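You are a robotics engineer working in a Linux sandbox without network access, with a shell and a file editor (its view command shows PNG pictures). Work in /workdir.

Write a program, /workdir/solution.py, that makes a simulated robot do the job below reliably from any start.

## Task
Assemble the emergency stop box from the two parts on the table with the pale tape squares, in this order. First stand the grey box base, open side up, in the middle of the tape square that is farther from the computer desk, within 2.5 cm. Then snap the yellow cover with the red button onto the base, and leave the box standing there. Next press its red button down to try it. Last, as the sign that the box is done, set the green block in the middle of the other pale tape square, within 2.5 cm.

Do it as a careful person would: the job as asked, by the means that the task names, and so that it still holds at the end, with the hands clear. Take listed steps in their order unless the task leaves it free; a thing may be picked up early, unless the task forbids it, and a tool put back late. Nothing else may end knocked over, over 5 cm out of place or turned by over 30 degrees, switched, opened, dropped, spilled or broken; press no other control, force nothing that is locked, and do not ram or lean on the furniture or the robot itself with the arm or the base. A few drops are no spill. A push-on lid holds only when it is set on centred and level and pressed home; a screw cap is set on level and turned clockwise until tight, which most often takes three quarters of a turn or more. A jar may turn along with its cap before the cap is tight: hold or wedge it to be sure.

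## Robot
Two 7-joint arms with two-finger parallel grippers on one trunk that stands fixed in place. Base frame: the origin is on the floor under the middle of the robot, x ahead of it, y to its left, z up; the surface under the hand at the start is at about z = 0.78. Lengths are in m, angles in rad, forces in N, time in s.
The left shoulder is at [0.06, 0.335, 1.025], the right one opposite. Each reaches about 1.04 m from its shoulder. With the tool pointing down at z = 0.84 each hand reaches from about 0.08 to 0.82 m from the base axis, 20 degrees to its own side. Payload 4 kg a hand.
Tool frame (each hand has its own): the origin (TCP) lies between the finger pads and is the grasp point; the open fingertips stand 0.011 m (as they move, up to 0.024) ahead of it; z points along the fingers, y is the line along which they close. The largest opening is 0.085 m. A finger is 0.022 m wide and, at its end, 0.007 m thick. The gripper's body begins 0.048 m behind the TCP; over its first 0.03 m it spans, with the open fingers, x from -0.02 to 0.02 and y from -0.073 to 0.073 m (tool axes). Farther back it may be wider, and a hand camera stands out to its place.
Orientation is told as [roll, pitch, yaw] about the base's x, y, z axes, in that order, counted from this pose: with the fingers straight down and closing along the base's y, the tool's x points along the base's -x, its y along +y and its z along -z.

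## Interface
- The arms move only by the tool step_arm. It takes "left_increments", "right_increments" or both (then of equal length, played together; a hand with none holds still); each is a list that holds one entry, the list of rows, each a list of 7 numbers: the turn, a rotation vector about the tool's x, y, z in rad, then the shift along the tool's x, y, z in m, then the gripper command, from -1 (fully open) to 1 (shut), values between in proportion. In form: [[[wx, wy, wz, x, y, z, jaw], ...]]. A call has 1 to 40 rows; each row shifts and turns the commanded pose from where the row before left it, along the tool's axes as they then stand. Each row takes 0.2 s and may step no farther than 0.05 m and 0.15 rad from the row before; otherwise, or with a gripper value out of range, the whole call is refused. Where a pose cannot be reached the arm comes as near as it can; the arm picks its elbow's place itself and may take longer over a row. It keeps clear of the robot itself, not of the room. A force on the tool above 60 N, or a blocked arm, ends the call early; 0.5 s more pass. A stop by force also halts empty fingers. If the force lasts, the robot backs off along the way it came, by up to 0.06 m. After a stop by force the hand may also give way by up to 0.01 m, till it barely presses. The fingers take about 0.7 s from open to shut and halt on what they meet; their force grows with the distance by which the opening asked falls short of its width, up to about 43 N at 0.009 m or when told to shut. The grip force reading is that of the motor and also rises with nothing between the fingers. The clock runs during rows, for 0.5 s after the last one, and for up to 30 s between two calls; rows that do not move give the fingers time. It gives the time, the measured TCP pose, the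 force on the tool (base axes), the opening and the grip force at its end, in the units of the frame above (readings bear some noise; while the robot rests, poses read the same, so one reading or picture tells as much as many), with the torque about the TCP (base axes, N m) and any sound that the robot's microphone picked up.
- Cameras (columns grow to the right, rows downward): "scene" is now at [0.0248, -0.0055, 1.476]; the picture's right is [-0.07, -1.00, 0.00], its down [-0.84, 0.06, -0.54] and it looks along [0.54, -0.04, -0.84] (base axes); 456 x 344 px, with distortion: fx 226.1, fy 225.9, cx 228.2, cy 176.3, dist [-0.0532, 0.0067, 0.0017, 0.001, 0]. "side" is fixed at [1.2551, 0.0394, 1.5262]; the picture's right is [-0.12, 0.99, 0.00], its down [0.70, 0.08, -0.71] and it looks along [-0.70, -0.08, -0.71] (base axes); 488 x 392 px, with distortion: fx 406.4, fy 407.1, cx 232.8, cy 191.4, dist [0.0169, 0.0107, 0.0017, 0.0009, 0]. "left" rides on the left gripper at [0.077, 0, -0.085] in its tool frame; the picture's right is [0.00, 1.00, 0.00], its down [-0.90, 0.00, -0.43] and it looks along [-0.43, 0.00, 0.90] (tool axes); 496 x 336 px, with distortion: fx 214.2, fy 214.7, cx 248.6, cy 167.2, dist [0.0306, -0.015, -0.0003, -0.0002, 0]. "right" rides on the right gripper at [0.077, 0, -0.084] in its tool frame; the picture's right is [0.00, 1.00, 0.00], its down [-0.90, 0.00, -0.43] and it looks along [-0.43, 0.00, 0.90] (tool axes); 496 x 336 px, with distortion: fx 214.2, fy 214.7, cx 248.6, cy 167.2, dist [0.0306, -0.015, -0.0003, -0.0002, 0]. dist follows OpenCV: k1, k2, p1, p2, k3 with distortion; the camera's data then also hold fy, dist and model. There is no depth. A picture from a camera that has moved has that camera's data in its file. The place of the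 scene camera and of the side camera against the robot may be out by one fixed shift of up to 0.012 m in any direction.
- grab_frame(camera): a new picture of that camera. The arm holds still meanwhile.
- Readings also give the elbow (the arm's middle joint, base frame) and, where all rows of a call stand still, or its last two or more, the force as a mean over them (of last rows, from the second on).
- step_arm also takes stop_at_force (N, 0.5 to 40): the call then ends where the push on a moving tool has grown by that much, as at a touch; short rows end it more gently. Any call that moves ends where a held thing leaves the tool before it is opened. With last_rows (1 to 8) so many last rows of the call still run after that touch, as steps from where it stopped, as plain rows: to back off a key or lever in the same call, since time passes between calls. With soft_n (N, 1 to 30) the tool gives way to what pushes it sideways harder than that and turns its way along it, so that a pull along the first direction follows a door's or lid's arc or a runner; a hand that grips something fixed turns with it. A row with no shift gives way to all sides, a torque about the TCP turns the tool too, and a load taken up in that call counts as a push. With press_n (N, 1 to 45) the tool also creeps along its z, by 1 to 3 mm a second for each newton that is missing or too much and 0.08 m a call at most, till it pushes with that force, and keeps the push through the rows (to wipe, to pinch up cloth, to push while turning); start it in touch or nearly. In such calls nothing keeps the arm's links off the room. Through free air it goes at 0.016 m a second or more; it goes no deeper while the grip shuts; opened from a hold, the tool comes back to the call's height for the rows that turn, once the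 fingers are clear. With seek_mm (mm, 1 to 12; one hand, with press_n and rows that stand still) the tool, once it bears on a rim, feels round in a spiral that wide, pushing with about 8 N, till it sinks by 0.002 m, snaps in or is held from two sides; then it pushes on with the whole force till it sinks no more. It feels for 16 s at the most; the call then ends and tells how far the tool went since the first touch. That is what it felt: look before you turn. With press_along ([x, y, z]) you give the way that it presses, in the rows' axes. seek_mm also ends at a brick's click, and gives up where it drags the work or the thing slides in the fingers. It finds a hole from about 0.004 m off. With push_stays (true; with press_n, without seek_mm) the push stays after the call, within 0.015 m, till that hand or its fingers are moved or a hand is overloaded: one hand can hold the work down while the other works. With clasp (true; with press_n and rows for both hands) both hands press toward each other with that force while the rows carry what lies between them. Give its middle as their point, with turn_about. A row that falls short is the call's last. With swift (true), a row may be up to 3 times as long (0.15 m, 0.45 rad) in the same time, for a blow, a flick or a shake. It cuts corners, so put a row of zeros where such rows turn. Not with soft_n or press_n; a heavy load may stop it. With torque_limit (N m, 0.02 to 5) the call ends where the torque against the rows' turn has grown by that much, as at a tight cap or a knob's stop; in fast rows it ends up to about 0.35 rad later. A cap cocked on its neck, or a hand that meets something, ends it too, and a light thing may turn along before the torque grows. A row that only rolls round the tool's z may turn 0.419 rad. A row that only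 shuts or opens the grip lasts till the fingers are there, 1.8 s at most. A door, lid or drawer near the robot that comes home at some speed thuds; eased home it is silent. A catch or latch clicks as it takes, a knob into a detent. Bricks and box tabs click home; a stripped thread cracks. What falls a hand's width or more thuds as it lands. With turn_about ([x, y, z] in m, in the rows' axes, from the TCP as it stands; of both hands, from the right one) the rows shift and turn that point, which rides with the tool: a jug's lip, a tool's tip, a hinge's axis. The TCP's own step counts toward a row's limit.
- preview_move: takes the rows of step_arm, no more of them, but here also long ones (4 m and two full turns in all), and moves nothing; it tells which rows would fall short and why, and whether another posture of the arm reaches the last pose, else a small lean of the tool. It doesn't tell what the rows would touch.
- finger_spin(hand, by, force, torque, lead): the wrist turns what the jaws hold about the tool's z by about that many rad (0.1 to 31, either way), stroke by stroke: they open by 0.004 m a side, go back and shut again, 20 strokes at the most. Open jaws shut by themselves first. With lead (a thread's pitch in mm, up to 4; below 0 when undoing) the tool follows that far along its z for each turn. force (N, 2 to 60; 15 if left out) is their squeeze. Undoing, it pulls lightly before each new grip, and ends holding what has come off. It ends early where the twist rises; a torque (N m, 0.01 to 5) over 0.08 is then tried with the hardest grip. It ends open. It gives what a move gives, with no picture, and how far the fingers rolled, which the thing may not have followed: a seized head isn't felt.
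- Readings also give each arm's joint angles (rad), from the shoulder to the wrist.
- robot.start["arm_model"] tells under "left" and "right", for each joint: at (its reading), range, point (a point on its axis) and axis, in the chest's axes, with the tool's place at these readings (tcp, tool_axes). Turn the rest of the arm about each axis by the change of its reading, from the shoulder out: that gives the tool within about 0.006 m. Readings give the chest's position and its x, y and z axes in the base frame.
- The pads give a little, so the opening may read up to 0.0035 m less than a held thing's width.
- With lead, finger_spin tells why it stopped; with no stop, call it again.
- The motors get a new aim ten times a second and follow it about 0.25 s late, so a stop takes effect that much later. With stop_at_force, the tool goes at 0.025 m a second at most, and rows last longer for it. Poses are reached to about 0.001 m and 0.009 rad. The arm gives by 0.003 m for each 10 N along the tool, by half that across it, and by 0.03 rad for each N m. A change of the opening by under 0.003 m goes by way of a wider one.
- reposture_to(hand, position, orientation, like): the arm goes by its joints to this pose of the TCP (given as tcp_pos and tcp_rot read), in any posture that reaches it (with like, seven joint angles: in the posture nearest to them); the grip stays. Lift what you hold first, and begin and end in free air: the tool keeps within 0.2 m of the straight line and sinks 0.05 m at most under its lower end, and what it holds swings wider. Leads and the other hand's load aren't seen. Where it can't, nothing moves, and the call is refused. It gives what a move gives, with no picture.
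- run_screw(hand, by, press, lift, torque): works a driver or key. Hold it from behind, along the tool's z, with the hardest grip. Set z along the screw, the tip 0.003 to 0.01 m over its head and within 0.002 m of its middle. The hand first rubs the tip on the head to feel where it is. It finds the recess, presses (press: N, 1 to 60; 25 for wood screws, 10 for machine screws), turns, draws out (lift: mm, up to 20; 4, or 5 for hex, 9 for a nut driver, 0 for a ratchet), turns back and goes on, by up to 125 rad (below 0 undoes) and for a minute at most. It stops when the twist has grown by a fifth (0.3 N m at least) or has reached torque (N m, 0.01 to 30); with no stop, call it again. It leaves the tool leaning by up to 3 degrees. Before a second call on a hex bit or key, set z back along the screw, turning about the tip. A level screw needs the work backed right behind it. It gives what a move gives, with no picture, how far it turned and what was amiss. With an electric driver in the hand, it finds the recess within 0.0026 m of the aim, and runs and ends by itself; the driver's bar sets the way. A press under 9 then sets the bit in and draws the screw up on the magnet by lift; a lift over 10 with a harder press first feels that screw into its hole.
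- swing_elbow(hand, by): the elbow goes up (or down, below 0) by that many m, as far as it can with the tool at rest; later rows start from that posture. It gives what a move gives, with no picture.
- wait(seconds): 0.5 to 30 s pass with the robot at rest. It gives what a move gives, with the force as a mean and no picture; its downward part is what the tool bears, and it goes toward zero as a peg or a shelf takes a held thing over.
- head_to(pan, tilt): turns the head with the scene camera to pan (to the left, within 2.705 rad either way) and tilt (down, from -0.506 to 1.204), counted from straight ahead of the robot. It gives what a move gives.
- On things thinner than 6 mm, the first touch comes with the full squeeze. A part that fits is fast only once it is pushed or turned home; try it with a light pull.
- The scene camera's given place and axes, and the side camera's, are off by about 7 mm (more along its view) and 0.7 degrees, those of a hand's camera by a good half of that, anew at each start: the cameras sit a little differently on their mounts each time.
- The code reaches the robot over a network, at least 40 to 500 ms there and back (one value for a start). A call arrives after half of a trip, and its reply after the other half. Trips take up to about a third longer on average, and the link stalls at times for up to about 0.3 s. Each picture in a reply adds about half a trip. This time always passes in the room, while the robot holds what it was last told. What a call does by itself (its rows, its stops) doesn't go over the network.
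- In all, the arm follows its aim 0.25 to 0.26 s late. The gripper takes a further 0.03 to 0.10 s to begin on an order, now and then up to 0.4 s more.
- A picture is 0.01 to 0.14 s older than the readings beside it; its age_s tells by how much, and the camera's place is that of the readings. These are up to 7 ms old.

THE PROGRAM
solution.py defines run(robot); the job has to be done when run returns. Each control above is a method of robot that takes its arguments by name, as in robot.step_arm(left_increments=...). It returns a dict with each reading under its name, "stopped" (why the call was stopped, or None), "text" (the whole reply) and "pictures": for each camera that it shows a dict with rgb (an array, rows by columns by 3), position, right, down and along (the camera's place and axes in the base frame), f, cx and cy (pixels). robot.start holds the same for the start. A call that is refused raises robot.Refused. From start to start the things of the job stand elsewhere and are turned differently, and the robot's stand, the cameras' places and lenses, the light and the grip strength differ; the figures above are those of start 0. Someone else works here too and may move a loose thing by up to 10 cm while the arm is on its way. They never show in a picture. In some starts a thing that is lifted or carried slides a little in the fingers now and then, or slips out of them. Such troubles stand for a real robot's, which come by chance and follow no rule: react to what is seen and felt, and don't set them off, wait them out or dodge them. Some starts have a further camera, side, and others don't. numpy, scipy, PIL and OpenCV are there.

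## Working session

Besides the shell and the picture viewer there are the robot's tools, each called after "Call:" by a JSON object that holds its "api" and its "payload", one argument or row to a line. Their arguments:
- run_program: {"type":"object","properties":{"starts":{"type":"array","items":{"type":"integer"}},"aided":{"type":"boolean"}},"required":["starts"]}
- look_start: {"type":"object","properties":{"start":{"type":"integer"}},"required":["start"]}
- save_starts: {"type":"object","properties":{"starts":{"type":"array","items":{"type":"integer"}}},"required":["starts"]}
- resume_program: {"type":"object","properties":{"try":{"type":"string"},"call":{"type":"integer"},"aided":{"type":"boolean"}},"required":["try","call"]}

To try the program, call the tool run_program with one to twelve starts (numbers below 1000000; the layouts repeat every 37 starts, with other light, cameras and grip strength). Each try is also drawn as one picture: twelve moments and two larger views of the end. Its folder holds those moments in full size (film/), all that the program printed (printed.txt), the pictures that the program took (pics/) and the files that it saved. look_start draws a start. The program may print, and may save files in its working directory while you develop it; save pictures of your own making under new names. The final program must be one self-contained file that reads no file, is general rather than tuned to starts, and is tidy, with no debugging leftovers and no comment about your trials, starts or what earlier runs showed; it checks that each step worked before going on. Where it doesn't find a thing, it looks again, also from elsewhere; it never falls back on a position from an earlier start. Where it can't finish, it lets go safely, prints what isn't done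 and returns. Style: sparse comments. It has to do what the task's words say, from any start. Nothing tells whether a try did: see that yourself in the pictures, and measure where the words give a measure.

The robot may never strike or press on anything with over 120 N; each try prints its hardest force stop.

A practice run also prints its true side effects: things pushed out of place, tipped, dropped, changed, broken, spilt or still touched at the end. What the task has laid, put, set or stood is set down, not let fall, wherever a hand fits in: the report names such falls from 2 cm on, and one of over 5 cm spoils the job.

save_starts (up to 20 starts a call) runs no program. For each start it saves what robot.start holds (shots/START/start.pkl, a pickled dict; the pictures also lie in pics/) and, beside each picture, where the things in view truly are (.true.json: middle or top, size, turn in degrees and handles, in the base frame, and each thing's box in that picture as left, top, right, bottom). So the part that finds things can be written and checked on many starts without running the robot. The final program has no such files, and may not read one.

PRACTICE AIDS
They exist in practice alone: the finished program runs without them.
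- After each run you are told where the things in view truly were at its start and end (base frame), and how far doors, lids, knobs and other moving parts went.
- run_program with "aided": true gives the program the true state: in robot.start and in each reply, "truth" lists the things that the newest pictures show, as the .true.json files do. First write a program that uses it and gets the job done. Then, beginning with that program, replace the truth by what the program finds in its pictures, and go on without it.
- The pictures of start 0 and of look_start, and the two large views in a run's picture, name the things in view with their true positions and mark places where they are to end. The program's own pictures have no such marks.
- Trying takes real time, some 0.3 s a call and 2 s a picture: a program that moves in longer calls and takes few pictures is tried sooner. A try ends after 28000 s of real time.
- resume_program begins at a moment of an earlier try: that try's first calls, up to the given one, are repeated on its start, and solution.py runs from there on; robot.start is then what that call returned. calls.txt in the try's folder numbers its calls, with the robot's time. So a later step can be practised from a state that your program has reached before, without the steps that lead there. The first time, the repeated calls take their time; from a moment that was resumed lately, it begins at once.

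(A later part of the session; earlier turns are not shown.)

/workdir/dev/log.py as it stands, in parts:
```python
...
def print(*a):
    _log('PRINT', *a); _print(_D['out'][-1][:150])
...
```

```bash
cd /workdir; cat src/a_vision.py
```

```text
"""Assemble the emergency stop box, try its button, and set the green block as the sign."""
import itertools
from dataclasses import dataclass

import cv2
import numpy as np
from scipy import ndimage
from scipy.optimize import least_squares
from scipy.spatial.transform import Rotation

TABLE = 0.78
AREA = (0.30, 1.14, -0.62, 0.62)
RIM = 0.019
UP = np.array([0.0, 0.0, 1.0])
FINGERS_DOWN = np.diag([-1.0, 1.0, -1.0])
WIDE_OPEN = 0.085
CARRY = 0.018  # height of a load's foot on its way
OVER_SEAT = 0.04  # height over its seat at which the cover clears the base's arches


# Geometry. Poses are 4 x 4 matrices; a thing's origin is the middle of its foot.

def frame(position=(0, 0, 0), rotation=np.eye(3)):
    pose = np.eye(4)
    pose[:3, :3], pose[:3, 3] = rotation, position
    return pose


def twist(v):
    return frame(v[:3], cv2.Rodrigues(np.array(v[3:], float))[0])


def on_table(x, y, yaw):
    return twist([x, y, TABLE, 0, 0, yaw])


def apply(pose, points):
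    return points @ pose[:3, :3].T + pose[:3, 3]


def yaw_of(pose):
    return np.arctan2(pose[1, 0], pose[0, 0])


def wrap(angle, period=2 * np.pi):
    return (angle + period / 2) % period - period / 2


def heading(angle):
    return np.array([np.cos(angle), np.sin(angle), 0.0])


def apart(a, b):
    return float(np.hypot(a[0] - b[0], a[1] - b[1]))


def climb(score, x, steps, levels):
    """Pattern search for a local maximum."""
    x, steps = np.array(x, float), np.array(steps, float)
    best = score(x)
    for _ in range(levels):
        for _ in range(12):
            before = best
            for move in np.vstack([np.diag(steps), -np.diag(steps)]):
                value = score(x + move)
                if value > best:
                    x, best = x + move, value
            if best == before:
                break
        steps /= 2
    return x, best


# The things: convex coloured parts, and four screw holes as fine marks.

def cuboid(a, b, low, high, bevel=0.0):
    corners = [(a - bevel, b), (a, b - bevel)]
    return np.array([(i * x, j * y, z) for x, y in corners for i in (-1, 1) for j in (-1, 1) for z in (low, high)])


def circle(radius, z):
    t = np.linspace(0, 2 * np.pi, 16, endpoint=False)
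    return np.c_[radius * np.cos(t), radius * np.sin(t), np.full(16, z)]


def arch(y):
    t = np.linspace(0, np.pi, 9)
    return np.c_[0.025 * np.cos(t), np.full(9, y), RIM + 0.025 * np.sin(t)]


def screw_holes(z):
    return np.array([(i * 0.0283, j * 0.0392, z) for i in (-1, 1) for j in (-1, 1)])


@dataclass(eq=False)
class Shape:
    name: str
    parts: list
    solids: list  # upright boxes: half width, half length, height
    period: float
    marks: np.ndarray = None

    @property
    def middle(self):
        return self.solids[0][2] / 2


def cover_shape(name, z):
    parts = [("yellow", cuboid(0.038, 0.049, z, z + 0.038, 0.003)),
             ("red", np.vstack([circle(0.016, z + 0.044), circle(0.02, z + 0.081), circle(0.017, z + 0.084)]))]
    if z:
        parts.insert(0, ("grey", cuboid(0.038, 0.049, 0, z, 0.003)))
    return Shape(name, parts, [(0.038, 0.049, z + 0.042), (0.02, 0.02, z + 0.084)], np.pi, screw_holes(z + 0.041))


BASE = Shape("base", [("grey", cuboid(0.038, 0.049, 0, RIM, 0.003)), ("grey", arch(0.049)), ("grey", arch(-0.049))],
             [(0.038, 0.049, 0.044)], np.pi, screw_holes(RIM))
COVER = cover_shape("cover", 0.0)
BOX = cover_shape("box", RIM)
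BLOCK = Shape("green block", [("green", cuboid(0.0175, 0.0175, 0, 0.035))], [(0.0175, 0.0175, 0.035)], np.pi / 2)
TOWER = Shape("tower", [("tower", cuboid(0.0175, 0.0175, 0.035, 0.175))], [(0.023, 0.023, 0.18)], np.pi / 2)
BUTTON_TOP = RIM + 0.084


def hand_spheres(opening):
    """The gripper, its camera and the wrist in the tool's frame: x, y, z, radius."""
    half = opening / 2
    finger = [(half + 0.002, 0.008, 0.012), (half + 0.007, -0.012, 0.015), (half + 0.012, -0.035, 0.02),
              (0.034 + half / 2, -0.06, 0.022), (0.036, -0.085, 0.026)]
    rest = [(0, 0, -0.085, 0.04), (0, 0, -0.125, 0.045), (0.07, 0, -0.097, 0.035),
            (0.055, 0.025, -0.165, 0.033), (0.055, -0.025, -0.165, 0.033)]
    rest += [(0, 0, z, 0.05) for z in (-0.17, -0.215, -0.26, -0.31)]
    return np.array([(0, s * y, z, r) for y, z, r in finger for s in (-1, 1)] + rest)


# Seeing

def grow(mask, pixels):
    return cv2.dilate(mask.astype(np.uint8), np.ones((2 * pixels + 1,) * 2, np.uint8)) > 0


class View:
    """A hand camera's picture, with its colours told against that of the table."""

    def __init__(self, picture, hand):
        self.hand, self.tool = hand, hand.tool
        self.rgb = picture["rgb"].astype(np.float32)
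        self.focal = np.array([picture["f"], picture.get("fy", picture["f"])])
        self.centre = np.array([picture["cx"], picture["cy"]])
        self.dist = picture.get("dist", np.zeros(5))
        smooth = cv2.GaussianBlur(self.rgb, (0, 0), 0.7) + 4
        r, g, b = np.moveaxis(smooth, 2, 0)
        brown = (r > 1.15 * b) & (r < 1.9 * b) & (g > 0.72 * r) & (g < r) & (r > 60)
        wood = np.median(smooth[brown], axis=0) if brown.any() else np.array([165, 145, 120])
        red, light, blue = np.moveaxis(np.log(smooth / wood), 2, 0)
        gr, br = light - red, blue - red
        self.tint = np.dstack([gr, br, light]).astype(np.float32)
        neutral = (gr > 0.03) & (gr < 0.42) & (br > 0.17) & (br < 0.65) & (br > gr)
        self.hidden = grow(self.gripper_zone() & (light < -0.3) & (neutral | (light < -1.2) & (br > -0.2)), 2)
        self.bare = (abs(gr) < 0.14) & (br > -0.25) & (br <= 0.17) & (light > -1.2)
        self.paper = neutral & (light > 0.25)
        reds = (gr < -0.28) & (br > gr - 0.9)
        self.masks = {"grey": neutral & ~self.paper,
                      "yellow": (br < -0.3) & (gr > -0.22) & (gr < 0.22),
                      "red": reds,
                      "green": (gr > 0.25) & (br < gr - 0.15),
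                      "tower": reds | (br > 0.7) & (br > gr + 0.3)}
        self.weights = {}

    @property
    def pose(self):
        return self.tool @ self.hand.mount

    def gripper_zone(self):
        rows, columns = np.indices(self.rgb.shape[:2])
        rays = np.dstack([(np.dstack([columns, rows]) - self.centre) / self.focal, np.ones(rows.shape)])
        rays /= np.linalg.norm(rays, axis=2, keepdims=True)
        spheres = hand_spheres(self.hand.opening)[:11]
        centres = apply(np.linalg.inv(self.hand.mount), spheres[:, :3])
        along = rays @ centres.T
        return (((centres ** 2).sum(1) - along ** 2 < (spheres[:, 3] + 0.008) ** 2) & (along > 0)).any(axis=2)

    def weight(self, colour):
        """For each pixel, how much it speaks for or against a thing of this colour."""
        if colour not in self.weights:
            against = self.bare | self.paper & (colour != "yellow")
            weight = np.where(self.masks[colour], 1.0, np.where(against, -1.0, -0.3))
            self.weights[colour] = np.where(self.hidden, 0, weight).astype(np.float32)
        return self.weights[colour]

    def project(self, points, pose=None):
        pose = self.pose if pose is None else pose
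        local = (points - pose[:3, 3]) @ pose[:3, :3]
        xy = np.clip(local[..., :2] / np.maximum(local[..., 2:], 0.01), -1.6, 1.6)
        x, y = xy[..., 0], xy[..., 1]
        k1, k2, p1, p2, k3 = self.dist
        r = x * x + y * y
        radial = 1 + r * (k1 + r * (k2 + r * k3))
        return np.stack([x * radial + 2 * p1 * x * y + p2 * (r + 2 * x * x),
                         y * radial + p1 * (r + 2 * y * y) + 2 * p2 * x * y], -1) * self.focal + self.centre

    def sample(self, image, points, outside=0):
        pixels = self.project(points).astype(np.float32)
        return cv2.remap(image.astype(np.float32), pixels, None, cv2.INTER_LINEAR, borderValue=outside)

    def draw(self, shape, pose, margin=0):
        """The shape's parts as labels in a window of the picture, and its full area in pixels."""
        camera = np.linalg.inv(pose) @ self.pose
        hulls = [cv2.convexHull(self.project(points, camera).astype(np.float32))[:, 0] for _, points in shape.parts]
        corners = np.vstack(hulls)
        size = self.rgb.shape[1::-1]
        low = np.clip(corners.min(0) - margin - 1, 0, size).astype(int)
        high = np.clip(corners.max(0) + margin + 2, 0, size).astype(int)
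        labels = np.zeros((high - low)[::-1], np.uint8)
        for number, hull in enumerate(hulls, 1):
            if labels.size:
                cv2.fillConvexPoly(labels, np.round((hull - low) * 16).astype(np.int32), number, shift=4)
        return labels, np.s_[low[1]:high[1], low[0]:high[0]], cv2.contourArea(cv2.convexHull(corners))

    def support(self, shape, pose):
        labels, window, _ = self.draw(shape, pose)
        return sum(self.weight(colour)[window][labels == number].sum()
                   for number, (colour, _) in enumerate(shape.parts, 1))

    def overlap(self, shape, pose):
        """Pixels that agree with the shape, pixels that agree or disagree, and the share in sight."""
        labels, window, area = self.draw(shape, pose, 14)
        if not labels.any():
            return 0, 0, 0.0
        seen, inside = ~self.hidden[window], labels > 0
        around = grow(inside, int(np.clip(0.2 * area ** 0.5, 3, 14))) & ~inside
        agree = sum((self.masks[colour][window] & seen & (labels == number)).sum()
                    for number, (colour, _) in enumerate(shape.parts, 1))
        spill = np.any([self.masks[colour][window] for colour, _ in shape.parts], axis=0) & around & seen
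        return agree, (inside & seen).sum() + spill.sum(), min(1.0, (inside & seen).sum() / max(area, 1))


def table_grid(step, z=0.0):
    x, y = np.meshgrid(np.arange(AREA[0], AREA[1], step), np.arange(AREA[2], AREA[3], step), indexing="ij")
    return np.dstack([x, y, np.full(x.shape, TABLE + z)])


def peaks(score, size, count, least):
    found = np.argwhere((score == ndimage.maximum_filter(score, size)) & (score > least))
    chosen = []
    for cell in sorted(found, key=lambda cell: -score[tuple(cell)]):
        if len(chosen) < count and all(abs(cell - other).max() > size / 2 for other in chosen):
            chosen.append(cell)
    return [tuple(cell) for cell in chosen]


def match(views, shape, pose):
    """How well the shape's outline fits there, from 0 to 1."""
    agree, total, share = np.array([view.overlap(shape, pose) for view in views]).T
    return float((share * agree / np.maximum(total, 1)).sum() / max(share.sum(), 0.6))


def fit_outline(views, shape, xy):
    views = [view for view in views if view.overlap(shape, on_table(*xy, 0))[2] > 0.2]
    if not views:
        return on_table(*xy, 0), 0.0
    areas = [max(view.draw(shape, on_table(*xy, 0))[2], 1) for view in views]

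    def score(x):
        pose = on_table(*x)
        return sum(view.support(shape, pose) / area for view, area in zip(views, areas))

    rough = [climb(score, [*xy, yaw], [0.008, 0.008, 0.2], 2) for yaw in np.arange(0, shape.period - 0.01, np.pi / 4)]
    x, _ = climb(score, max(rough, key=lambda result: result[1])[0], [0.002, 0.002, 0.08], 3)
    return on_table(*x), match(views, shape, on_table(*x))


def find(views, shape, near=None, within=0.2):
    """The pose of a thing that stands on the table, or None."""
    colours = {colour for colour, _ in shape.parts}
    grid = table_grid(0.005, shape.middle)
    seen = sum(view.sample(~view.hidden, grid) for view in views)
    hits = sum(view.sample(np.any([view.masks[c] for c in colours], axis=0) & ~view.hidden, grid) for view in views)
    size = shape.solids[0][0] / 0.005
    share = hits / np.maximum(seen, 1)
    score = ndimage.gaussian_filter(share, 0.5 * size) - ndimage.gaussian_filter(share, 1.5 * size)
    if near is not None:
        score[np.linalg.norm(grid[..., :2] - near[:2], axis=2) > within] = 0
    fits = [fit_outline(views, shape, grid[cell][:2]) for cell in peaks(score, int(3 * size), 5, 0.12)]
    pose, quality = max(fits, key=lambda fit: fit[1], default=(None, 0))
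    return pose if quality > 0.55 else None


def find_marks(view, shape, poses):
    """The screw holes nearest to the best of the poses: their numbers and pixels."""
    guess = poses[len(poses) // 2]
    depth = apply(np.linalg.inv(view.pose) @ guess, shape.marks)[:, 2].mean()
    millimetre = 2 * view.focal[0] * 0.001 / depth
    reach = int(np.ceil((4.6 if shape is BASE else 3.6) * millimetre)) + 2
    radius = np.hypot(*np.mgrid[-reach:reach + 1, -reach:reach + 1]) / millimetre
    pattern = (radius > 1.7) * np.where((radius > 4.2) & (shape is BASE), 0.3, 1.0)
    pattern = cv2.GaussianBlur(pattern.astype(np.float32), (0, 0), 1.6)
    image = view.rgb.mean(axis=2) if shape is BASE else view.rgb[..., 0]
    image = cv2.resize(cv2.GaussianBlur(image, (0, 0), 0.5), None, fx=2, fy=2, interpolation=cv2.INTER_CUBIC)
    response = np.pad(cv2.matchTemplate(image, pattern, cv2.TM_CCOEFF_NORMED), reach)
    expected = 2 * view.project(np.einsum("nij,mj->nmi", poses[:, :3, :3], shape.marks) + poses[:, None, :3, 3]) + 0.5
    values = ndimage.map_coordinates(ndimage.maximum_filter(response, 3), [expected[..., 1], expected[..., 0]], order=1)
    numbers, pixels = [], []
    slack = int(1.5 * millimetre) + 2
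    for number, (u, v) in enumerate(np.round(expected[(np.maximum(values, 0) ** 2).sum(1).argmax()]).astype(int)):
        if min(u, v, image.shape[1] - 1 - u, image.shape[0] - 1 - v) <= slack + 1:
            continue
        patch = response[v - slack:v + slack + 1, u - slack:u + slack + 1]
        v, u = np.add(np.unravel_index(patch.argmax(), patch.shape), (v - slack, u - slack))
        lines = response[v, u - 1:u + 2], response[v - 1:v + 2, u]
        if response[v, u] > 0.5 and all(mid > max(low, high) for low, mid, high in lines):
            offset = [0.5 * (low - high) / (low + high - 2 * mid) for low, mid, high in lines]
            numbers.append(number)
            pixels.append((np.add((u, v), offset) - 0.5) / 2)
    return numbers, np.array(pixels)


def fit_marks(view, shape, pose, pivot, spans, least=3):
    """Refine a pose by the screw holes, within spans of shift and turn about the pivot's axes."""
    spans = np.array(spans, float)
    inside = np.linalg.inv(pivot) @ pose
    steps = [np.linspace(-s, s, 2 * int(s / unit) + 1) if s > 1.5 * unit else [0]
             for s, unit in zip(spans, [0.001, 0.001, 0.002] + [0.025] * 3)]
    moves = np.array(list(itertools.product(*steps)))
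    poses = np.tile(np.eye(4), (len(moves), 1, 1))
    poses[:, :3, :3], poses[:, :3, 3] = Rotation.from_rotvec(moves[:, 3:]).as_matrix(), moves[:, :3]
    numbers, pixels = find_marks(view, shape, pivot @ poses @ inside)
    while len(numbers) >= least:
        def errors(v):
            missed = view.project(apply(pivot @ twist(v * spans) @ inside, shape.marks[numbers])) - pixels
            return np.r_[missed.ravel(), 0.4 * v]

        result = least_squares(errors, np.zeros(6))
        missed = np.linalg.norm(result.fun[:-6].reshape(-1, 2), axis=1)
        if missed.max() < 1.2 and abs(result.x).max() < 3:
            return pivot @ twist(result.x * spans) @ inside, (view, shape.marks[numbers], pixels)
        del numbers[missed.argmax()]
        pixels = np.delete(pixels, missed.argmax(), axis=0)
    return None, None


def fit_standing(view, shape, pose, span=0.008, least=3):
    slack = 0.001 if view.hand.calibrated else 0.01
    pose, sighting = fit_marks(view, shape, pose, pose, [span, span, slack, 0.004, 0.004, 25 * span], least)
    return (None, None) if pose is None else (on_table(pose[0, 3], pose[1, 3], yaw_of(pose)), sighting)


def fit_held(view, shape, grip):
    """The pose in the tool's frame of a thing that may have slid between the pads, or None."""
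    def placed(x):
        return view.tool @ twist([x[0], 0, x[1], 0, x[2], 0]) @ grip

    area = view.draw(shape, placed([0, 0, 0]))[2]
    x, _ = max((climb(lambda x: view.support(shape, placed(x)) / area - 1.5 * x[2] ** 2 - 20 * (x[0] ** 2 + x[1] ** 2),
                      [0, 0, turn], [0.004, 0.004, 0.1], 4) for turn in (0, -0.3, 0.3)), key=lambda result: result[1])
    if shape.marks is not None:
        for start in (x, [0, 0, 0]):
            pivot = placed(start) @ frame(shape.marks.mean(0)) @ frame(rotation=(placed(start)[:3, :3].T @ view.tool[:3, :3]))
            pose, _ = fit_marks(view, shape, placed(start), pivot, [0.008, 0.0012, 0.008, 0.008, 0.2, 0.015])
            if pose is not None:
                return np.linalg.inv(view.tool) @ pose
    return np.linalg.inv(view.tool) @ placed(x) if match([view], shape, placed(x)) > 0.5 else None


def fit_mount(mount, pose, sightings):
    """The camera's true place on the hand from several sightings of one thing, and the error left in pixels."""
    scale = np.array([0.004, 0.004, 0.007] + [0.007] * 3 + [0.02, 0.02, 0.001, 0.002, 0.002, 0.2])

    def errors(v):
        camera, thing = mount @ twist((v * scale)[:6]), pose @ twist((v * scale)[6:])
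        missed = [view.project(apply(thing, points), view.tool @ camera) - pixels for view, points, pixels in sightings]
        return np.r_[np.vstack(missed).ravel(), 0.4 * v]

    result = least_squares(errors, np.zeros(12))
    return mount @ twist((result.x * scale)[:6]), float(np.sqrt(np.mean(result.fun[:-12] ** 2)))


def tape_map(views, step):
    """Seen from above: where there is pale tape, and where the table is covered."""
    grid = table_grid(step)
    total, count = np.zeros(grid.shape[:2]), np.zeros(grid.shape[:2])
    for view in views:
        clear = view.sample(~grow(~view.bare | view.hidden, 1), grid) > 0.9
        tint = view.sample(view.tint, grid)
        wood = (clear & (tint[..., 0] + tint[..., 1] < 0.1)).astype(np.float32)
        around = cv2.GaussianBlur(np.dstack([tint * wood[..., None], wood]), (0, 0), 0.025 / step)
        paler = (tint - around[..., :3] / np.maximum(around[..., 3:], 0.01)) / (0.06, 0.09, 0.16)
        weight = clear / np.linalg.norm(grid - view.pose[:3, 3], axis=2) ** 2
        total += weight * np.clip(np.minimum(paler.mean(axis=2), 2 * paler.min(axis=2)), 0, 1)
        count += weight
    return total / (count + 0.1), 0.1 / (count + 0.1)


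def find_squares(views):
    """The pale tape squares as x, y and yaw, the clearest first."""
    step = 0.003
    tape, covered = (ndimage.gaussian_filter(layer, 0.7).astype(np.float32) for layer in tape_map(views, step))
    along = np.linspace(-1, 1, 25)
    sides = np.array([[(s, t) for t in along] for s in (-1, 1)] + [[(t, s) for t in along] for s in (-1, 1)])

    def outlines(x):
        rings = np.array([sides * np.add(x[3:], offset) for offset in (0, -0.016, 0.016)])
        return (rings @ twist([0, 0, 0, 0, 0, x[2]])[:2, :2].T + x[:2]) / step

    def score(x, benefit=0.7):
        cells = np.moveaxis(outlines(x) - np.divide((AREA[0], AREA[2]), step), -1, 0)
        on, inner, outer = ndimage.map_coordinates(tape, cells, order=1).mean(axis=2)
        ridge = on - (inner + outer) / 2 + benefit * ndimage.map_coordinates(covered, cells[:, 0], order=1).mean(axis=1)
        return 0.6 * ridge.mean() + 0.4 * ridge.min() - 30 * np.maximum(abs(x[3:] - 0.056) - 0.02, 0).sum()

    forms = [(yaw, 0.048, length) for length in (0.054, 0.064) for yaw in np.arange(16) * np.pi / 16]
    responses = []
    for form in forms:
        kernel = np.zeros((71, 71), np.float32)
        for ring, weight in zip(np.round(outlines(np.r_[0, 0, form])).astype(int) + 35, (1, -0.5, -0.5)):
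            np.add.at(kernel, (ring[..., 0], ring[..., 1]), weight / sides[..., 0].size)
        responses.append(cv2.filter2D(tape, -1, kernel))
    grid, fits = table_grid(step), []
    for cell in peaks(np.max(responses, axis=0), 60, 4, 0.2):
        x = np.array([*grid[cell][:2], *forms[np.argmax([response[cell] for response in responses])]])
        for _ in range(2):
            for side in range(4):
                outward = np.r_[heading(x[2] + side * np.pi / 2), 1 - side % 2, side % 2] / 2
                x = max((x + shift * outward for shift in np.arange(-0.04, 0.041, 0.004)), key=score)
            x, quality = climb(score, x, [0.002, 0.002, 0.06, 0.002, 0.002], 3)
        if quality > 0.5 and score(x, 0) > 0.25:
            fits.append((quality, x[:3]))
    return [x for _, x in sorted(fits, key=lambda fit: -fit[0])][:2]


def find_clutter(views, known):
    """For each centimetre of the table, how far it is to anything that is not wood, tape, paper or a known thing."""
    grid = table_grid(0.01)
    seen, free = np.zeros(grid.shape[:2]), np.zeros(grid.shape[:2])
    for view in views:
        clear = view.bare | view.paper
        open_view = ~view.hidden
        for shape, pose in known:
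            labels, window, _ = view.draw(shape, pose, 5)
            if labels.size:
                open_view[window] &= ~grow(labels, 5)
        seen += view.sample(open_view, grid) > 0.9
        free += view.sample(open_view & clear, grid) > 0.4
    taken = (seen > 0) & (free < 0.3 * seen)
    for _, pose in known:
        taken &= np.linalg.norm(grid[..., :2] - pose[:2, 3], axis=2) > 0.05
    taken = ndimage.binary_opening(taken, np.ones((3, 3)))
    return ndimage.distance_transform_edt(~taken) * 0.01 if taken.any() else np.ones(taken.shape)


def find_screens(picture):
    """Lit computer screens with a black frame, as how clearly each shows and where it stands."""
    rgb = cv2.GaussianBlur(picture["rgb"].astype(np.float32), (0, 0), 0.8) + 4
    plain = (np.ptp(rgb, axis=2) < 0.2 * rgb.mean(axis=2)) & (rgb.mean(axis=2) > 90)
    red, green, blue = np.moveaxis(rgb / np.median(rgb[plain] if plain.any() else [[180] * 3], axis=0), 2, 0)
    lit = (blue > 1.25 * red) & (green > 1.12 * red) & (blue > 1.05 * green) & (blue > 0.6)
    count, labels = cv2.connectedComponents(grow(lit, 2).astype(np.uint8))
    screens = []
    for number in range(1, count):
        rows, columns = np.nonzero(lit & (labels == number))
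        if len(rows) < 80:
            continue
        hull = np.zeros(lit.shape, np.uint8)
        cv2.fillConvexPoly(hull, cv2.convexHull(np.c_[columns, rows].astype(np.int32)), 1)
        black = (np.maximum(green, blue) < 0.35)[grow(hull, 5) & ~grow(hull, 1)].mean()
        if black > 0.25 and len(rows) > 0.4 * hull.sum() and len(rows) * black > 80:
            ray = (picture["along"] + picture["right"] * (columns.mean() - picture["cx"]) / picture["f"]
                   + picture["down"] * (rows.mean() - picture["cy"]) / picture["f"])
            ray = ray / np.linalg.norm(ray)
            distance = (picture["position"][2] - TABLE - 0.25) / max(-ray[2], 0.25)
            screens.append((len(rows) * black, picture["position"] + ray * distance))
    return screens
```

```bash
cd /workdir; sed -n 330,410p src/b_job.py; cat dev/log.py dev/rs.py dev/build.sh; ls shots | head -50
```

```text
            self.go(hand, hand.parking)
            hand.rest_angles = hand.rest_angles or hand.read("joint angles")
            if abs(np.subtract(hand.read("joint angles"), hand.rest_angles)).max() > 1:
                self.reposture(hand, hand.parking, like=hand.rest_angles)

    def reach(self, hand, stance, opening=WIDE_OPEN):
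        self.park(self.hands[1 - self.hands.index(hand)])
        hand.set_jaw(opening)
        self.go(hand, stance)

    def viewpoints(self, hand, point, distance):
        """Stances from which the hand's camera looks down at a point, the easiest first."""
        stances = np.array([(0, 0, 0, facing, lean) for facing in np.arange(-2, 2.1, 0.2) for lean in (0.3, 0.45, 0.6, 0.8)])
        stances[:, :3] = point - tool_poses(stances)[:, :3, :3] @ apply(hand.mount, distance * UP)
        costs = hand.strain(stances) + 4 * abs(stances[:, 4] - 0.45) + 0.1 * abs(stances[:, 3])
        return [stances[n] for n in np.argsort(costs)
                if costs[n] < 3 and self.table.gap(swept(hand_spheres(WIDE_OPEN), stances[n])) > 0.02]

    def look_at(self, point):
        for hand in sorted(self.hands, key=lambda hand: apart(hand.shoulder, point)):
            for stance in self.viewpoints(hand, point, 0.24)[:1]:
                self.reach(hand, stance)
                return hand.look()
        raise Mishap("no place to look from")

    # Finding things

    def find_desk(self):
        for pans in ((0.75, -0.75), (0.3, -0.3, 1.2, -1.2)):
            screens = []
            for pan in pans:
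                self.link.call("head_to", pan=pan, tilt=0.55)
                screens += find_screens(self.link.picture("scene"))
            self.link.call("head_to", pan=0, tilt=0.85)
            if screens:
                return max(screens, key=lambda screen: screen[0])[1]
            for hand in self.hands:
                self.park(hand)
        raise Mishap("the computer desk is not in sight")

    def survey(self):
        views = [] if self.table.squares else self.views
        for spots in self.SURVEYS:
            for hand in self.hands:
                for spot in spots:
                    self.go(hand, np.multiply(spot, (1, hand.side, 1, hand.side, 1)))
                    views.append(hand.look())
                self.park(hand)
            found = {shape: find(views, shape) for shape in (*self.parts, BLOCK, TOWER)}
            self.things.update({shape: pose for shape, pose in found.items() if pose is not None})
            squares = self.table.squares or find_squares(views)
            missing = [shape.name for shape in (*self.parts, BLOCK) if found[shape] is None]
            if len(squares) == 2 and not missing:
                break
        self.table.clutter = find_clutter(views, [item for item in self.things.items() if found[item[0]] is not None])
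        if len(squares) < 2 or any(found[shape] is None for shape in self.parts):
            raise Mishap("not found: " + ", ".join(missing + ["tape squares"] * (len(squares) < 2)))
        self.table.squares = sorted(squares, key=lambda square: -apart(square, self.desk))
        self.lost = False

    def measure(self, view, shape):
        """Find a thing anew near where it was; gives its pose and the sighting of its screw holes."""
        before = self.things[shape]
        pose = find([view], shape, before[:3, 3], 0.14)
        if pose is None:
            self.lost = True
            raise Mishap(f"the {shape.name} is not where it was")
        pose = on_table(*pose[:2, 3], yaw_of(before) + wrap(yaw_of(pose) - yaw_of(before), shape.period))
        fine, sighting = fit_standing(view, shape, pose) if shape.marks is not None else (None, None)
        self.things[shape] = pose if fine is None else fine
        self.notice_moves(view)
        return self.things[shape], sighting

    def notice_moves(self, view):
        for shape, pose in self.things.items():
            if view.overlap(shape, pose)[2] > 0.8 and match([view], shape, pose) < 0.35:
                moved = find([view], shape, pose[:3, 3], 0.14)
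                self.things[shape] = pose if moved is None else moved

    def calibrate(self, hand):
        """Find where the camera truly sits, from three looks at one of the parts."""
import pickle, time, traceback
np.set_printoptions(precision=3, suppress=True, linewidth=200)
_D = dict(truth={}, views=[], link=None, out=[])
_N = {BASE: 'switch box base', COVER: 'switch box cover', BOX: 'switch box base', BLOCK: 'green wooden block', TOWER: 'blue wooden block'}
_print = print
def _log(*a):
    t = _D['link'].reading['time_s'] if _D['link'] else 0
    _D['out'].append(f"{t:6.1f} " + ' '.join(str(x) for x in a))
def print(*a):
    _log('PRINT', *a); _print(_D['out'][-1][:150])
def _tr(d):
    t = d.get('truth')
    if t: _D['truth'].update({x['name']: x for x in (t['things'] if isinstance(t, dict) else t)})
def _err(shape, pose):
    t = _D['truth'].get(_N[shape])
    if pose is None: return None
    if not t: return pose[:3, 3]
    return np.round(np.r_[(pose[:2, 3] - t['centre'][:2]) * 1000, np.degrees(wrap(yaw_of(pose) - np.radians(t['yaw']), shape.period))], 1), 'tilt', t.get('tilt'), t['centre']
def _picture(self, camera):
    _D['link'] = self
    self.call("wait", seconds=0.5)
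    d = self.robot.grab_frame(camera=camera); _tr(d)
    return d["pictures"][camera]
Link.picture = _picture
def _look(self):
    p = self.link.picture(self.name)
    _D['views'].append(dict(t=self.link.reading['time_s'], hand=self.name, picture=p, tool=self.tool, mount=self.mount, opening=self.opening, calibrated=self.calibrated,
                            hold=self.grip and self.grip.hold, held=self.grip and self.grip.shape.name, truth=dict(_D['truth'])))
    return View(p, self)
Hand.look = _look
def _wrap(owner, name, fmt):
    f = getattr(owner, name) if owner else globals()[name]
    def g(*a, **k):
        r = f(*a, **k); s = fmt(r, *a, **k)
        if s is not None: _log(name, *s)
        return r
    setattr(owner, name, g) if owner else globals().__setitem__(name, g)
_wrap(None, 'find', lambda r, v, sh, *a: (sh.name, f'#{len(_D["views"])-1}', _err(sh, r), r is not None and round(match(v, sh, r), 2)))
_wrap(None, 'fit_standing', lambda r, v, sh, *a: (sh.name, _err(sh, r[0]), r[1] and len(r[1][1])))
_wrap(None, 'fit_mount', lambda r, m, *a: ((np.linalg.inv(m) @ r[0])[:3, 3] * 1000, round(r[1], 2)))
_wrap(None, 'fit_held', lambda r, v, sh, g: (sh.name, f'#{len(_D["views"])-1}', None) if r is None else (sh.name, f'#{len(_D["views"])-1}', 'slid', np.round((r - g)[:3, 3] * 1000, 1), cv2.Rodrigues(r[:3, :3] @ g[:3, :3].T)[0].ravel(), _err(sh, v.tool @ r), round(match([v], sh, v.tool @ r), 2)))
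_wrap(None, 'find_squares', lambda r, v: r)
_wrap(None, 'find_screens', lambda r, p: r)
_wrap(Table, 'plan', lambda r, T, sh, *a: (sh.name, None) if r is None else (sh.name, r[0].name, r[1].stance(T.things[sh]), r[1].stance(r[2]), r[1].cost))
_wrap(Table, 'route', lambda r, T, h, e: (h.name, len(r), e) + ((np.array(r),) if len(r) > 1 else ()))
_wrap(Hand, 'set_jaw', lambda r, h, o: (h.name, o, h.opening))
_wrap(Job, 'lower', lambda r, *a: (round(r, 4),))
_wrap(Job, 'push_home', lambda r, *a: (r,))
_wrap(Job, 'park', lambda r, J, h: (h.name, h.read('joint angles')))
_wrap(Job, 'reposture', lambda r, J, h, *a, **k: (h.name, h.read('joint angles')))
_mv = Hand.move
def _move(self, stance, step=0.04, touch=None):
    try:
        r = _mv(self, stance, step, touch)
    except Mishap as m:
        _log('   move!', self.name, self.stance, self.opening, m); raise
    e = self.stance - stance
    if touch or abs(e[:3]).max() > 0.005 or abs(e[3:]).max() > 0.02 or self.link.reading.get('heard'):
        _log('   move', self.name, touch, r, self.stance, 'err', e, 'F', self.read('wrist_force'), 'q', self.read('joint angles'), self.link.reading.get('heard'))
    return r
Hand.move = _move
_m = match
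def match(views, shape, pose):
    r = _m(views, shape, pose)
    import sys
    if sys._getframe(1).f_code.co_name == 'pick': _log('preclose', shape.name, f'#{len(_D["views"])-1}', round(r, 2))
    return r
_run = run
def run(robot):
    _tr(robot.start); t0 = time.process_time()
    try:
        _run(robot)
    except Exception:
        _log(traceback.format_exc()); _print(traceback.format_exc()[-600:])
    _log('cpu', time.process_time() - t0)
    open('log.txt', 'w').write('\n'.join(_D['out']) + '\n'); pickle.dump(_D['views'], open('views.pkl', 'wb'))
import sys,glob,re,pickle,json,numpy as np
L=json.load(open('/workdir/dev/layouts.json'))
for d in sorted(glob.glob(f'/workdir/runs/{sys.argv[1]}_start*'),key=lambda d:int(d.split('start')[1])):
    s=int(d.split('start')[1]);o=L[str(s%37)]
    try: lines=open(d+'/log.txt').read().split('\n')
    except: print(s,'no log');continue
    V=pickle.load(open(d+'/views.pkl','rb'));T=V[-1]['truth'];out=[f'{s}({s%37})']
    if T:
        g=lambda n:np.array(T[n]['centre'])
        out+=['base %.0f'%(1000*np.linalg.norm(g('switch box base')[:2]-o['box_sq'][:2])),'block %.0f'%(1000*np.linalg.norm(g('green wooden block')[:2]-o['block_sq'][:2]))]
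    out.append('pics %d'%len(V));print(*out)
    for l in lines:
        m=re.search(r'slid \[([^\]]*)\]',l)
        if ('PRINT' in l and 'is done' not in l) or 'move!' in l or 'None' in l and ('find ' in l or 'fit_' in l.split('(')[0] or 'plan' in l) and "'tilt', None" not in l or 'push_home False' in l or m and np.linalg.norm(list(map(float,m.group(1).split())))>7 or 'Error' in l:
            print('    ',l[:190].replace('array',''))
#!/bin/bash
cd /workdir
( cat src/a_vision.py; echo; echo; cat src/b_job.py ) > dev/prog.py
cp dev/prog.py solution.py
for f in "$@"; do ( echo; echo; cat $f ) >> solution.py; done
python -m py_compile solution.py && wc -l solution.py
0
1
10
11
12
13
14
15
16
17
18
19
2
20
21
22
23
24
25
26
27
28
29
3
30
31
32
33
34
35
36
4
5
6
7
8
9
```

```bash
cd /workdir; python3 - <<'E'
import pickle,glob,numpy as np
np.set_printoptions(precision=2,suppress=True,linewidth=200)
for f in sorted(glob.glob('shots/*/start.pkl'),key=lambda s:int(s.split('/')[1])):
    s=pickle.load(open(f,'rb'))
    print(f.split('/')[1],np.array(s['left_joint angles']),np.array(s['left_tcp_rot']),np.array(s['left_tcp_pos']),'|',np.array(s['right_joint angles']),np.array(s['right_tcp_rot']))
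E
```

```text
0 [-0.06  0.35 -0.73  1.47  0.24  1.41  2.46] [0. 0. 0.] [0.44 0.14 1.06] | [-0.53  0.37 -1.28  1.45  0.35  1.58  2.42] [0. 0. 0.]
1 [ 0.54  0.15 -0.12  1.38  0.02  1.61  2.48] [0. 0. 0.] [0.36 0.1  1.14] | [-0.87  0.35 -1.52  1.56  0.35  1.56  2.49] [ 0. -0.  0.]
2 [-0.33  0.54 -0.99  1.41  0.45  1.44  2.49] [0. 0. 0.] [0.5  0.21 1.04] | [-0.17  0.32 -0.79  1.54  0.23  1.38  2.5 ] [0. 0. 0.]
3 [-0.73  0.51 -1.32  1.5   0.49  1.51  2.55] [0. 0. 0.] [0.46 0.29 1.07] | [ 0.07  0.39 -0.64  1.42  0.23  1.41  2.42] [0. 0. 0.]
4 [-0.77  0.46 -1.28  1.53  0.44  1.48  2.62] [0. 0. 0.] [0.45 0.3  1.07] | [ 0.58  0.15 -0.08  1.38  0.01  1.61  2.49] [0. 0. 0.]
5 [ 0.06  0.11 -0.26  1.45  0.03  1.59  2.82] [0. 0. 0.] [0.4  0.23 1.14] | [ 0.04  0.33 -0.61  1.37  0.18  1.5   2.5 ] [0. 0. 0.]
6 [ 0.08  0.27 -0.49  1.31  0.12  1.59  2.59] [0. 0. 0.] [0.43 0.16 1.13] | [-0.27  0.25 -0.84  1.38  0.18  1.59  2.59] [0. 0. 0.]
7 [-0.52  0.33 -1.17  1.55  0.31  1.47  2.48] [ 0. -0.  0.] [0.41 0.2  1.08] | [-0.2   0.52 -0.84  1.35  0.38  1.44  2.52] [0. 0. 0.]
8 [-0.1   0.27 -0.72  1.29  0.18  1.64  2.56] [0. 0. 0.] [0.43 0.17 1.15] | [-0.44  0.54 -1.13  1.38  0.48  1.52  2.48] [ 0. -0.  0.]
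9 [ 0.11  0.3  -0.5   1.38  0.14  1.5   2.54] [0. 0. 0.] [0.44 0.14 1.09] | [-0.13  0.33 -0.76  1.53  0.23  1.38  2.49] [0. 0. 0.]
10 [-0.47  0.33 -0.8   1.53  0.24  1.38  2.79] [0. 0. 0.] [0.46 0.28 1.06] | [-0.01  0.35 -0.69  1.41  0.22  1.47  2.47] [0. 0. 0.]
11 [-0.91  0.08 -0.03  1.5   0.01  1.55 -2.26] [0. 0. 0.] [0.28 0.6  1.13] | [ 0.12  0.31 -0.52  1.25  0.15  1.62  2.53] [0. 0. 0.]
12 [-0.16  0.34 -0.84  1.47  0.26  1.44  2.46] [0. 0. 0.] [0.43 0.16 1.07] | [-0.43  0.52 -1.07  1.4   0.45  1.49  2.51] [0. 0. 0.]
13 [-0.2   0.36 -0.6   1.4   0.2   1.44  2.75] [-0. -0.  0.] [0.49 0.24 1.07] | [ 0.08  0.33 -0.58  1.31  0.18  1.56  2.5 ] [0. 0. 0.]
14 [-0.44  0.4  -0.9   1.46  0.31  1.43  2.68] [0. 0. 0.] [0.48 0.26 1.06] | [-0.33  0.31 -0.99  1.42  0.26  1.55  2.5 ] [0. 0. 0.]
15 [-0.81  0.59 -1.8   1.54  0.58  1.73  2.2 ] [0. 0. 0.] [0.39 0.25 1.12] | [-0.29  0.31 -0.92  1.53  0.25  1.42  2.5 ] [0. 0. 0.]
16 [ 0.2   0.31 -0.42  1.23  0.13  1.62  2.55] [0. 0. 0.] [0.44 0.13 1.13] | [-0.67  0.46 -1.19  1.51  0.42  1.46  2.61] [0. 0. 0.]
17 [-0.26  0.51 -0.87  1.39  0.39  1.42  2.53] [0. 0. 0.] [0.5  0.2  1.04] | [-0.23  0.49 -0.81  1.39  0.35  1.41  2.56] [0. 0. 0.]
18 [-0.05  0.16 -0.45  1.56  0.07  1.44  2.74] [ 0. -0.  0.] [0.41 0.21 1.09] | [-0.14  0.53 -0.8   1.32  0.37  1.44  2.51] [0. 0. 0.]
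19 [-0.7   0.41 -1.16  1.53  0.38  1.45  2.67] [0. 0. 0.] [0.46 0.3  1.07] | [ 0.11  0.35 -0.57  1.36  0.18  1.49  2.48] [0. 0. 0.]
20 [ 0.02  0.34 -0.66  1.39  0.21  1.48  2.47] [0. 0. 0.] [0.44 0.14 1.09] | [-0.38  0.33 -1.04  1.52  0.29  1.45  2.47] [0. 0. 0.]
21 [-0.64  0.44 -1.49  1.44  0.44  1.65  2.34] [0. 0. 0.] [0.41 0.21 1.13] | [ 0.61  0.14 -0.03  1.38  0.    1.62  2.5 ] [0. 0. 0.]
22 [-0.3   0.49 -0.89  1.42  0.38  1.41  2.56] [0. 0. 0.] [0.5  0.22 1.04] | [-0.43  0.3  -1.09  1.41  0.27  1.58  2.51] [ 0. -0.  0.]
23 [-0.27  0.34 -0.93  1.54  0.27  1.4   2.46] [0. 0. 0.] [0.43 0.17 1.06] | [-0.41  0.53 -1.08  1.38  0.46  1.5   2.49] [0. 0. 0.]
24 [ 0.01  0.31 -0.63  1.35  0.18  1.54  2.52] [0. 0. 0.] [0.44 0.15 1.11] | [-0.31  0.26 -0.9   1.38  0.21  1.59  2.57] [0. 0. 0.]
25 [ 2.13 -0.46  1.7   1.68  0.46  1.42  2.65] [ 0. -0.  0.] [0.44 0.32 1.05] | [ 0.29  0.41 -0.41  1.37  0.16  1.4   2.44] [0. 0. 0.]
26 [-0.47  0.43 -0.99  1.42  0.36  1.49  2.63] [0. 0. 0.] [0.48 0.26 1.08] | [ 0.23  0.34 -0.43  1.23  0.14  1.6   2.51] [0. 0. 0.]
27 [-0.15  0.3  -0.78  1.42  0.21  1.51  2.52] [0. 0. 0.] [0.43 0.17 1.1 ] | [-0.52  0.29 -1.13  1.49  0.26  1.53  2.53] [ 0. -0.  0.]
28 [-0.13  0.34 -0.83  1.41  0.25  1.5   2.46] [0. 0. 0.] [0.43 0.15 1.09] | [-0.36  0.32 -1.03  1.41  0.27  1.56  2.49] [ 0. -0.  0.]
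29 [-0.27  0.39 -0.71  1.41  0.25  1.43  2.71] [0. 0. 0.] [0.49 0.24 1.06] | [ 0.53  0.14 -0.12  1.4   0.02  1.6   2.49] [0. 0. 0.]
30 [-0.18  0.24 -0.7   1.53  0.16  1.43  2.61] [0. 0. 0.] [0.42 0.19 1.08] | [-0.13  0.32 -0.76  1.52  0.22  1.38  2.49] [0. 0. 0.]
31 [ 0.06  0.34 -0.61  1.36  0.19  1.5   2.49] [0. 0. 0.] [0.44 0.13 1.09] | [-0.5   0.38 -1.25  1.48  0.36  1.54  2.41] [0. 0. 0.]
32 [ 0.02  0.11 -0.31  1.48  0.03  1.56  2.81] [0. 0. 0.] [0.4  0.23 1.13] | [-0.44  0.29 -1.08  1.38  0.25  1.62  2.53] [ 0. -0.  0.]
33 [-0.29  0.28 -0.87  1.55  0.22  1.41  2.54] [0. 0. 0.] [0.42 0.19 1.07] | [ 0.01  0.3  -0.63  1.28  0.17  1.61  2.53] [0. 0. 0.]
34 [-0.41  0.37 -0.84  1.41  0.28  1.48  2.72] [0. 0. 0.] [0.48 0.26 1.08] | [-0.04  0.28 -0.64  1.37  0.16  1.54  2.56] [0. 0. 0.]
35 [ 0.    0.25 -0.54  1.42  0.13  1.5   2.6 ] [0. 0. 0.] [0.43 0.17 1.1 ] | [-0.28  0.24 -0.85  1.38  0.18  1.59  2.6 ] [0. 0. 0.]
36 [-0.35  0.35 -1.08  1.4   0.31  1.57  2.44] [0. 0. 0.] [0.42 0.18 1.11] | [-0.54  0.51 -1.19  1.39  0.47  1.55  2.52] [ 0. -0.  0.]
```

```bash
cd /workdir; sed -n 296,334p src/b_job.py; ls runs | tail -15; cat runs/013_start55/log.txt | head -30 | cut -c1-260
```

```text
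        return goals


class Job:
    SURVEYS = ([(0.58, 0.2, 1.08, 0, 0.42), (0.68, 0.17, 1.08, 0, 0.75)],
               [(0.5, 0.1, 1.08, -0.5, 0.3), (0.72, 0.34, 1.08, -0.6, 0.6)])

    def __init__(self, robot):
        self.link = Link(robot)
        self.hands = [Hand(self.link, "left"), Hand(self.link, "right")]
        self.table = Table(self.hands)
        self.things = self.table.things
        self.views = [View(robot.start["pictures"][hand.name], hand) for hand in self.hands]
        self.parts, self.lost, self.desk, self.tried = [BASE, COVER], True, None, False

    # Getting about

    def go(self, hand, stance):
        for corner in self.table.route(hand, np.array(stance, float)):
            hand.move(corner, 0.018 if hand.grip else 0.04)
            if not hand.is_at(corner, 0.015, 0.08):
                if hand.grip or min(corner[2], hand.stance[2]) < TABLE + 0.12:
                    raise Mishap(f"the {hand.name} hand falls short of its way")
                self.reposture(hand, raised(corner, max(TABLE + 0.3 - corner[2], 0)))
                raise Mishap(f"the {hand.name} arm needed another posture")

    def reposture(self, hand, stance, **options):
        hand.move(raised(hand.stance, max(TABLE + 0.3 - hand.stance[2], 0)))
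        tool = tool_poses(stance)[0]
        self.link.call("reposture_to", hand=hand.name, position=tool[:3, 3].tolist(),
                       orientation=Rotation.from_matrix(tool[:3, :3] @ FINGERS_DOWN).as_euler("xyz").tolist(), **options)

    def park(self, hand):
        if not hand.is_at(hand.parking, 0.02, 0.1):
            self.go(hand, hand.parking)
            hand.rest_angles = hand.rest_angles or hand.read("joint angles")
            if abs(np.subtract(hand.read("joint angles"), hand.rest_angles)).max() > 1:
                self.reposture(hand, hand.parking, like=hand.rest_angles)

011_start35
011_start6
012_start0
013_start38
013_start39
013_start41
013_start42
013_start44
013_start46
013_start47
013_start48
013_start49
013_start51
013_start54
013_start55
   3.1 find_screens (np.float64(1567.9444444444443), array([1.371, 1.051, 1.03 ])) (np.float64(305.3313253012048), array([0.687, 0.789, 1.03 ]))
   6.7 find_screens
   8.6 route left 1 [0.58 0.2  1.08 0.   0.42]
  12.9    move left None False [ 0.408  0.437  1.115 -1.976  0.156] err [-0.172  0.237  0.035 -1.976 -0.264] F [-0.7, 0.5, -0.3] q [0.503, 0.764, 1.918, 1.45, -0.742, 2.053, -3.063] None
  22.6 reposture left [0.62, 0.265, 0.407, 1.543, -0.007, 0.946, -0.239]
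  22.6 PRINT Trying again: the left arm needed another posture
  22.6 route left 1 [0.58 0.2  1.08 0.   0.42]
  24.5 route left 1 [0.68 0.17 1.08 0.   0.75]
  27.4 route left 1 [0.48 0.46 1.08 0.   0.  ]
  30.1 park left [-0.003, 0.312, 0.435, 1.396, -0.136, 1.459, 0.431]
  30.1 route right 1 [ 0.58 -0.2   1.08 -0.    0.42]
  37.7 route right 1 [ 0.68 -0.17  1.08 -0.    0.75]
  40.5 route right 1 [ 0.48 -0.46  1.08  0.    0.  ]
  43.3 park right [-0.222, 0.302, 0.12, 1.391, -0.04, 1.445, 0.344]
  43.3 find base #3 (array([ 1.5, -4. ,  0.4]), 'tilt', 0, [0.8, 0.181, 0.802]) 0.84
  43.3 find cover #3 (array([4., 1., 0.]), 'tilt', 0, [0.67, -0.22, 0.803]) 0.82
  43.3 find green block #3 (array([ 2.5, -3. , -1.8]), 'tilt', 0, [0.592, 0.199, 0.797]) 0.77
  43.3 find tower #3 (array([-4., -5.,  9.]), 'tilt', 0, [0.967, 0.314, 0.937]) 0.87
  43.3 find_squares [ 0.829 -0.16   0.   ] [0.67  0.141 0.   ]
  43.3 park right [-0.222, 0.302, 0.12, 1.391, -0.04, 1.445, 0.344]
  43.3 set_jaw left 0.085 0.085
  43.3 route left 1 [ 0.773  0.197  0.909 -0.6    0.45 ]
  57.4 find base #4 (array([ 0.5, -3. , -1.1]), 'tilt', 0, [0.8, 0.181, 0.802]) 0.94
  57.4 fit_standing base (array([ 0.3, -3.1, -0.2]), 'tilt', 0, [0.8, 0.181, 0.802]) 4
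  57.4 park right [-0.218, 0.304, 0.12, 1.389, -0.037, 1.447, 0.34]
  57.4 set_jaw left 0.085 0.085
  57.4 route left 1 [ 0.767  0.177  0.979 -0.     0.45 ]
  61.5 find base #5 (array([ 2. , -3. , -0.5]), 'tilt', 0, [0.8, 0.181, 0.802]) 0.95
  61.5 fit_standing base (array([ 2.2, -2.6, -0.1]), 'tilt', 0, [0.8, 0.181, 0.802]) 4
  61.5 park right [-0.218, 0.304, 0.12, 1.389, -0.037, 1.447, 0.34]
```

```bash
cd /workdir; head -12 runs/013_start48/log.txt | cut -c1-260; head -20 runs/013_start48/calls.txt | cut -c1-200;  head -20 runs/013_start55/calls.txt | cut -c1-200; python3 - <<'E'
import pickle
s=pickle.load(open('shots/11/start.pkl','rb'))
import pprint
pprint.pprint(s['arm_model'],width=200,compact=True)
E
```

```text
   2.8 find_screens (np.float64(176.22680412371133), array([1.177, 0.883, 1.03 ])) (np.float64(244.7142857142857), array([0.716, 0.871, 1.03 ]))
   6.1 find_screens
   7.9 route left 1 [0.58 0.2  1.08 0.   0.42]
  15.3 route left 1 [0.68 0.17 1.08 0.   0.75]
  18.1 route left 1 [0.48 0.46 1.08 0.   0.  ]
  20.7 park left [2.162, -0.426, 2.154, 1.407, 0.353, 1.487, 0.009]
  20.7 route right 1 [ 0.58 -0.2   1.08 -0.    0.42]
  28.2 route right 1 [ 0.68 -0.17  1.08 -0.    0.75]
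  31.1 route right 1 [ 0.48 -0.46  1.08  0.    0.  ]
  33.9 park right [-0.087, 0.3, 0.305, 1.389, -0.094, 1.464, 0.387]
  33.9 find base #3 (array([ 6., -2.,  1.]), 'tilt', 0, [0.819, 0.254, 0.802]) 0.88
  33.9 find cover #3 (array([ 2.5, -3. ,  0.3]), 'tilt', 0, [0.67, -0.12, 0.803]) 0.78
1 1.7 s head_to
2 2.8 s wait
3 2.9 s grab_frame
4 5.1 s head_to
5 6.1 s wait
6 6.2 s grab_frame
7 7.9 s head_to
8 14.3 s step_arm
9 15.3 s wait
10 15.4 s grab_frame
11 17.0 s step_arm
12 18.1 s wait
13 18.1 s grab_frame
14 20.7 s step_arm
15 27.1 s step_arm
16 28.2 s wait
17 28.3 s grab_frame
18 30.1 s step_arm
19 31.1 s wait
20 31.2 s grab_frame
1 2.0 s head_to
2 3.1 s wait
3 3.2 s grab_frame
4 5.5 s head_to
5 6.7 s wait
6 6.8 s grab_frame
7 8.6 s head_to
8 12.9 s step_arm
9 13.7 s step_arm
10 22.6 s reposture_to
11 23.4 s step_arm
12 24.5 s wait
13 24.6 s grab_frame
14 26.3 s step_arm
15 27.4 s wait
16 27.5 s grab_frame
17 30.1 s step_arm
18 36.6 s step_arm
19 37.7 s wait
20 37.8 s grab_frame
{'left': {'at': [-0.91211, 0.08081, -0.02845, 1.50465, 0.00454, 1.55544, -2.25776],
          'axis': [[0.0, 0.0, -1.0], [-0.7908, 0.6121, 0.0], [0.0494, 0.0639, 0.9967], [-0.7731, 0.6343, -0.0023], [0.6342, 0.773, -0.0148], [-0.7731, 0.6343, 0.0022], [-0.0013, 0.0019, -1.0]],
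          'point': [[0.06, 0.33, -0.1284], [0.0558, 0.3333, 0.0], [0.0611, 0.3506, 0.2097], [0.0764, 0.36, 0.4194], [0.2136, 0.5171, 0.4163], [0.2809, 0.5989, 0.4148], [0.2808, 0.5991, 0.2473]],
          'range': [[-3.05433, 3.05433], [-2.19911, 2.19911], [-3.05433, 3.05433], [0.03491, 2.53073], [-3.05433, 3.05433], [-2.04204, 2.04204], [-3.05433, 3.05433]],
          'slides': [False, False, False, False, False, False, False],
          'tcp': [0.2806, 0.5994, 0.1053],
          'tool_axes': [[-1.0, 0.0002, 0.0013], [0.0002, 1.0, 0.0019], [-0.0013, 0.0019, -1.0]]},
 'right': {'at': [0.12409, 0.31381, -0.51714, 1.24826, 0.15341, 1.61775, 2.52881],
           'axis': [[0.0, 0.0, 1.0], [-0.1238, 0.9923, 0.0], [-0.3064, -0.0382, -0.9511], [-0.5743, 0.8043, 0.1527], [-0.8171, -0.5745, -0.0469], [-0.5752, 0.818, 0.0001], [0.0001, 0.0, 1.0]],
           'point': [[0.06, -0.33, -0.1284], [0.0607, -0.3353, 0.0], [0.1259, -0.3336, 0.2001], [0.1867, -0.3205, 0.4012], [0.3534, -0.1956, 0.4119], [0.4398, -0.1346, 0.4169],
                     [0.4397, -0.1344, 0.2494]],
           'range': [[-3.05433, 3.05433], [-2.19911, 2.19911], [-3.05433, 3.05433], [0.03491, 2.53073], [-3.05433, 3.05433], [-2.04204, 2.04204], [-3.05433, 3.05433]],
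           'slides': [False, False, False, False, False, False, False],
           'tcp': [0.4397, -0.1344, 0.1074],
           'tool_axes': [[-1.0, 0.0, 0.0001], [0.0, 1.0, 0.0], [-0.0001, 0.0, -1.0]]}}
```

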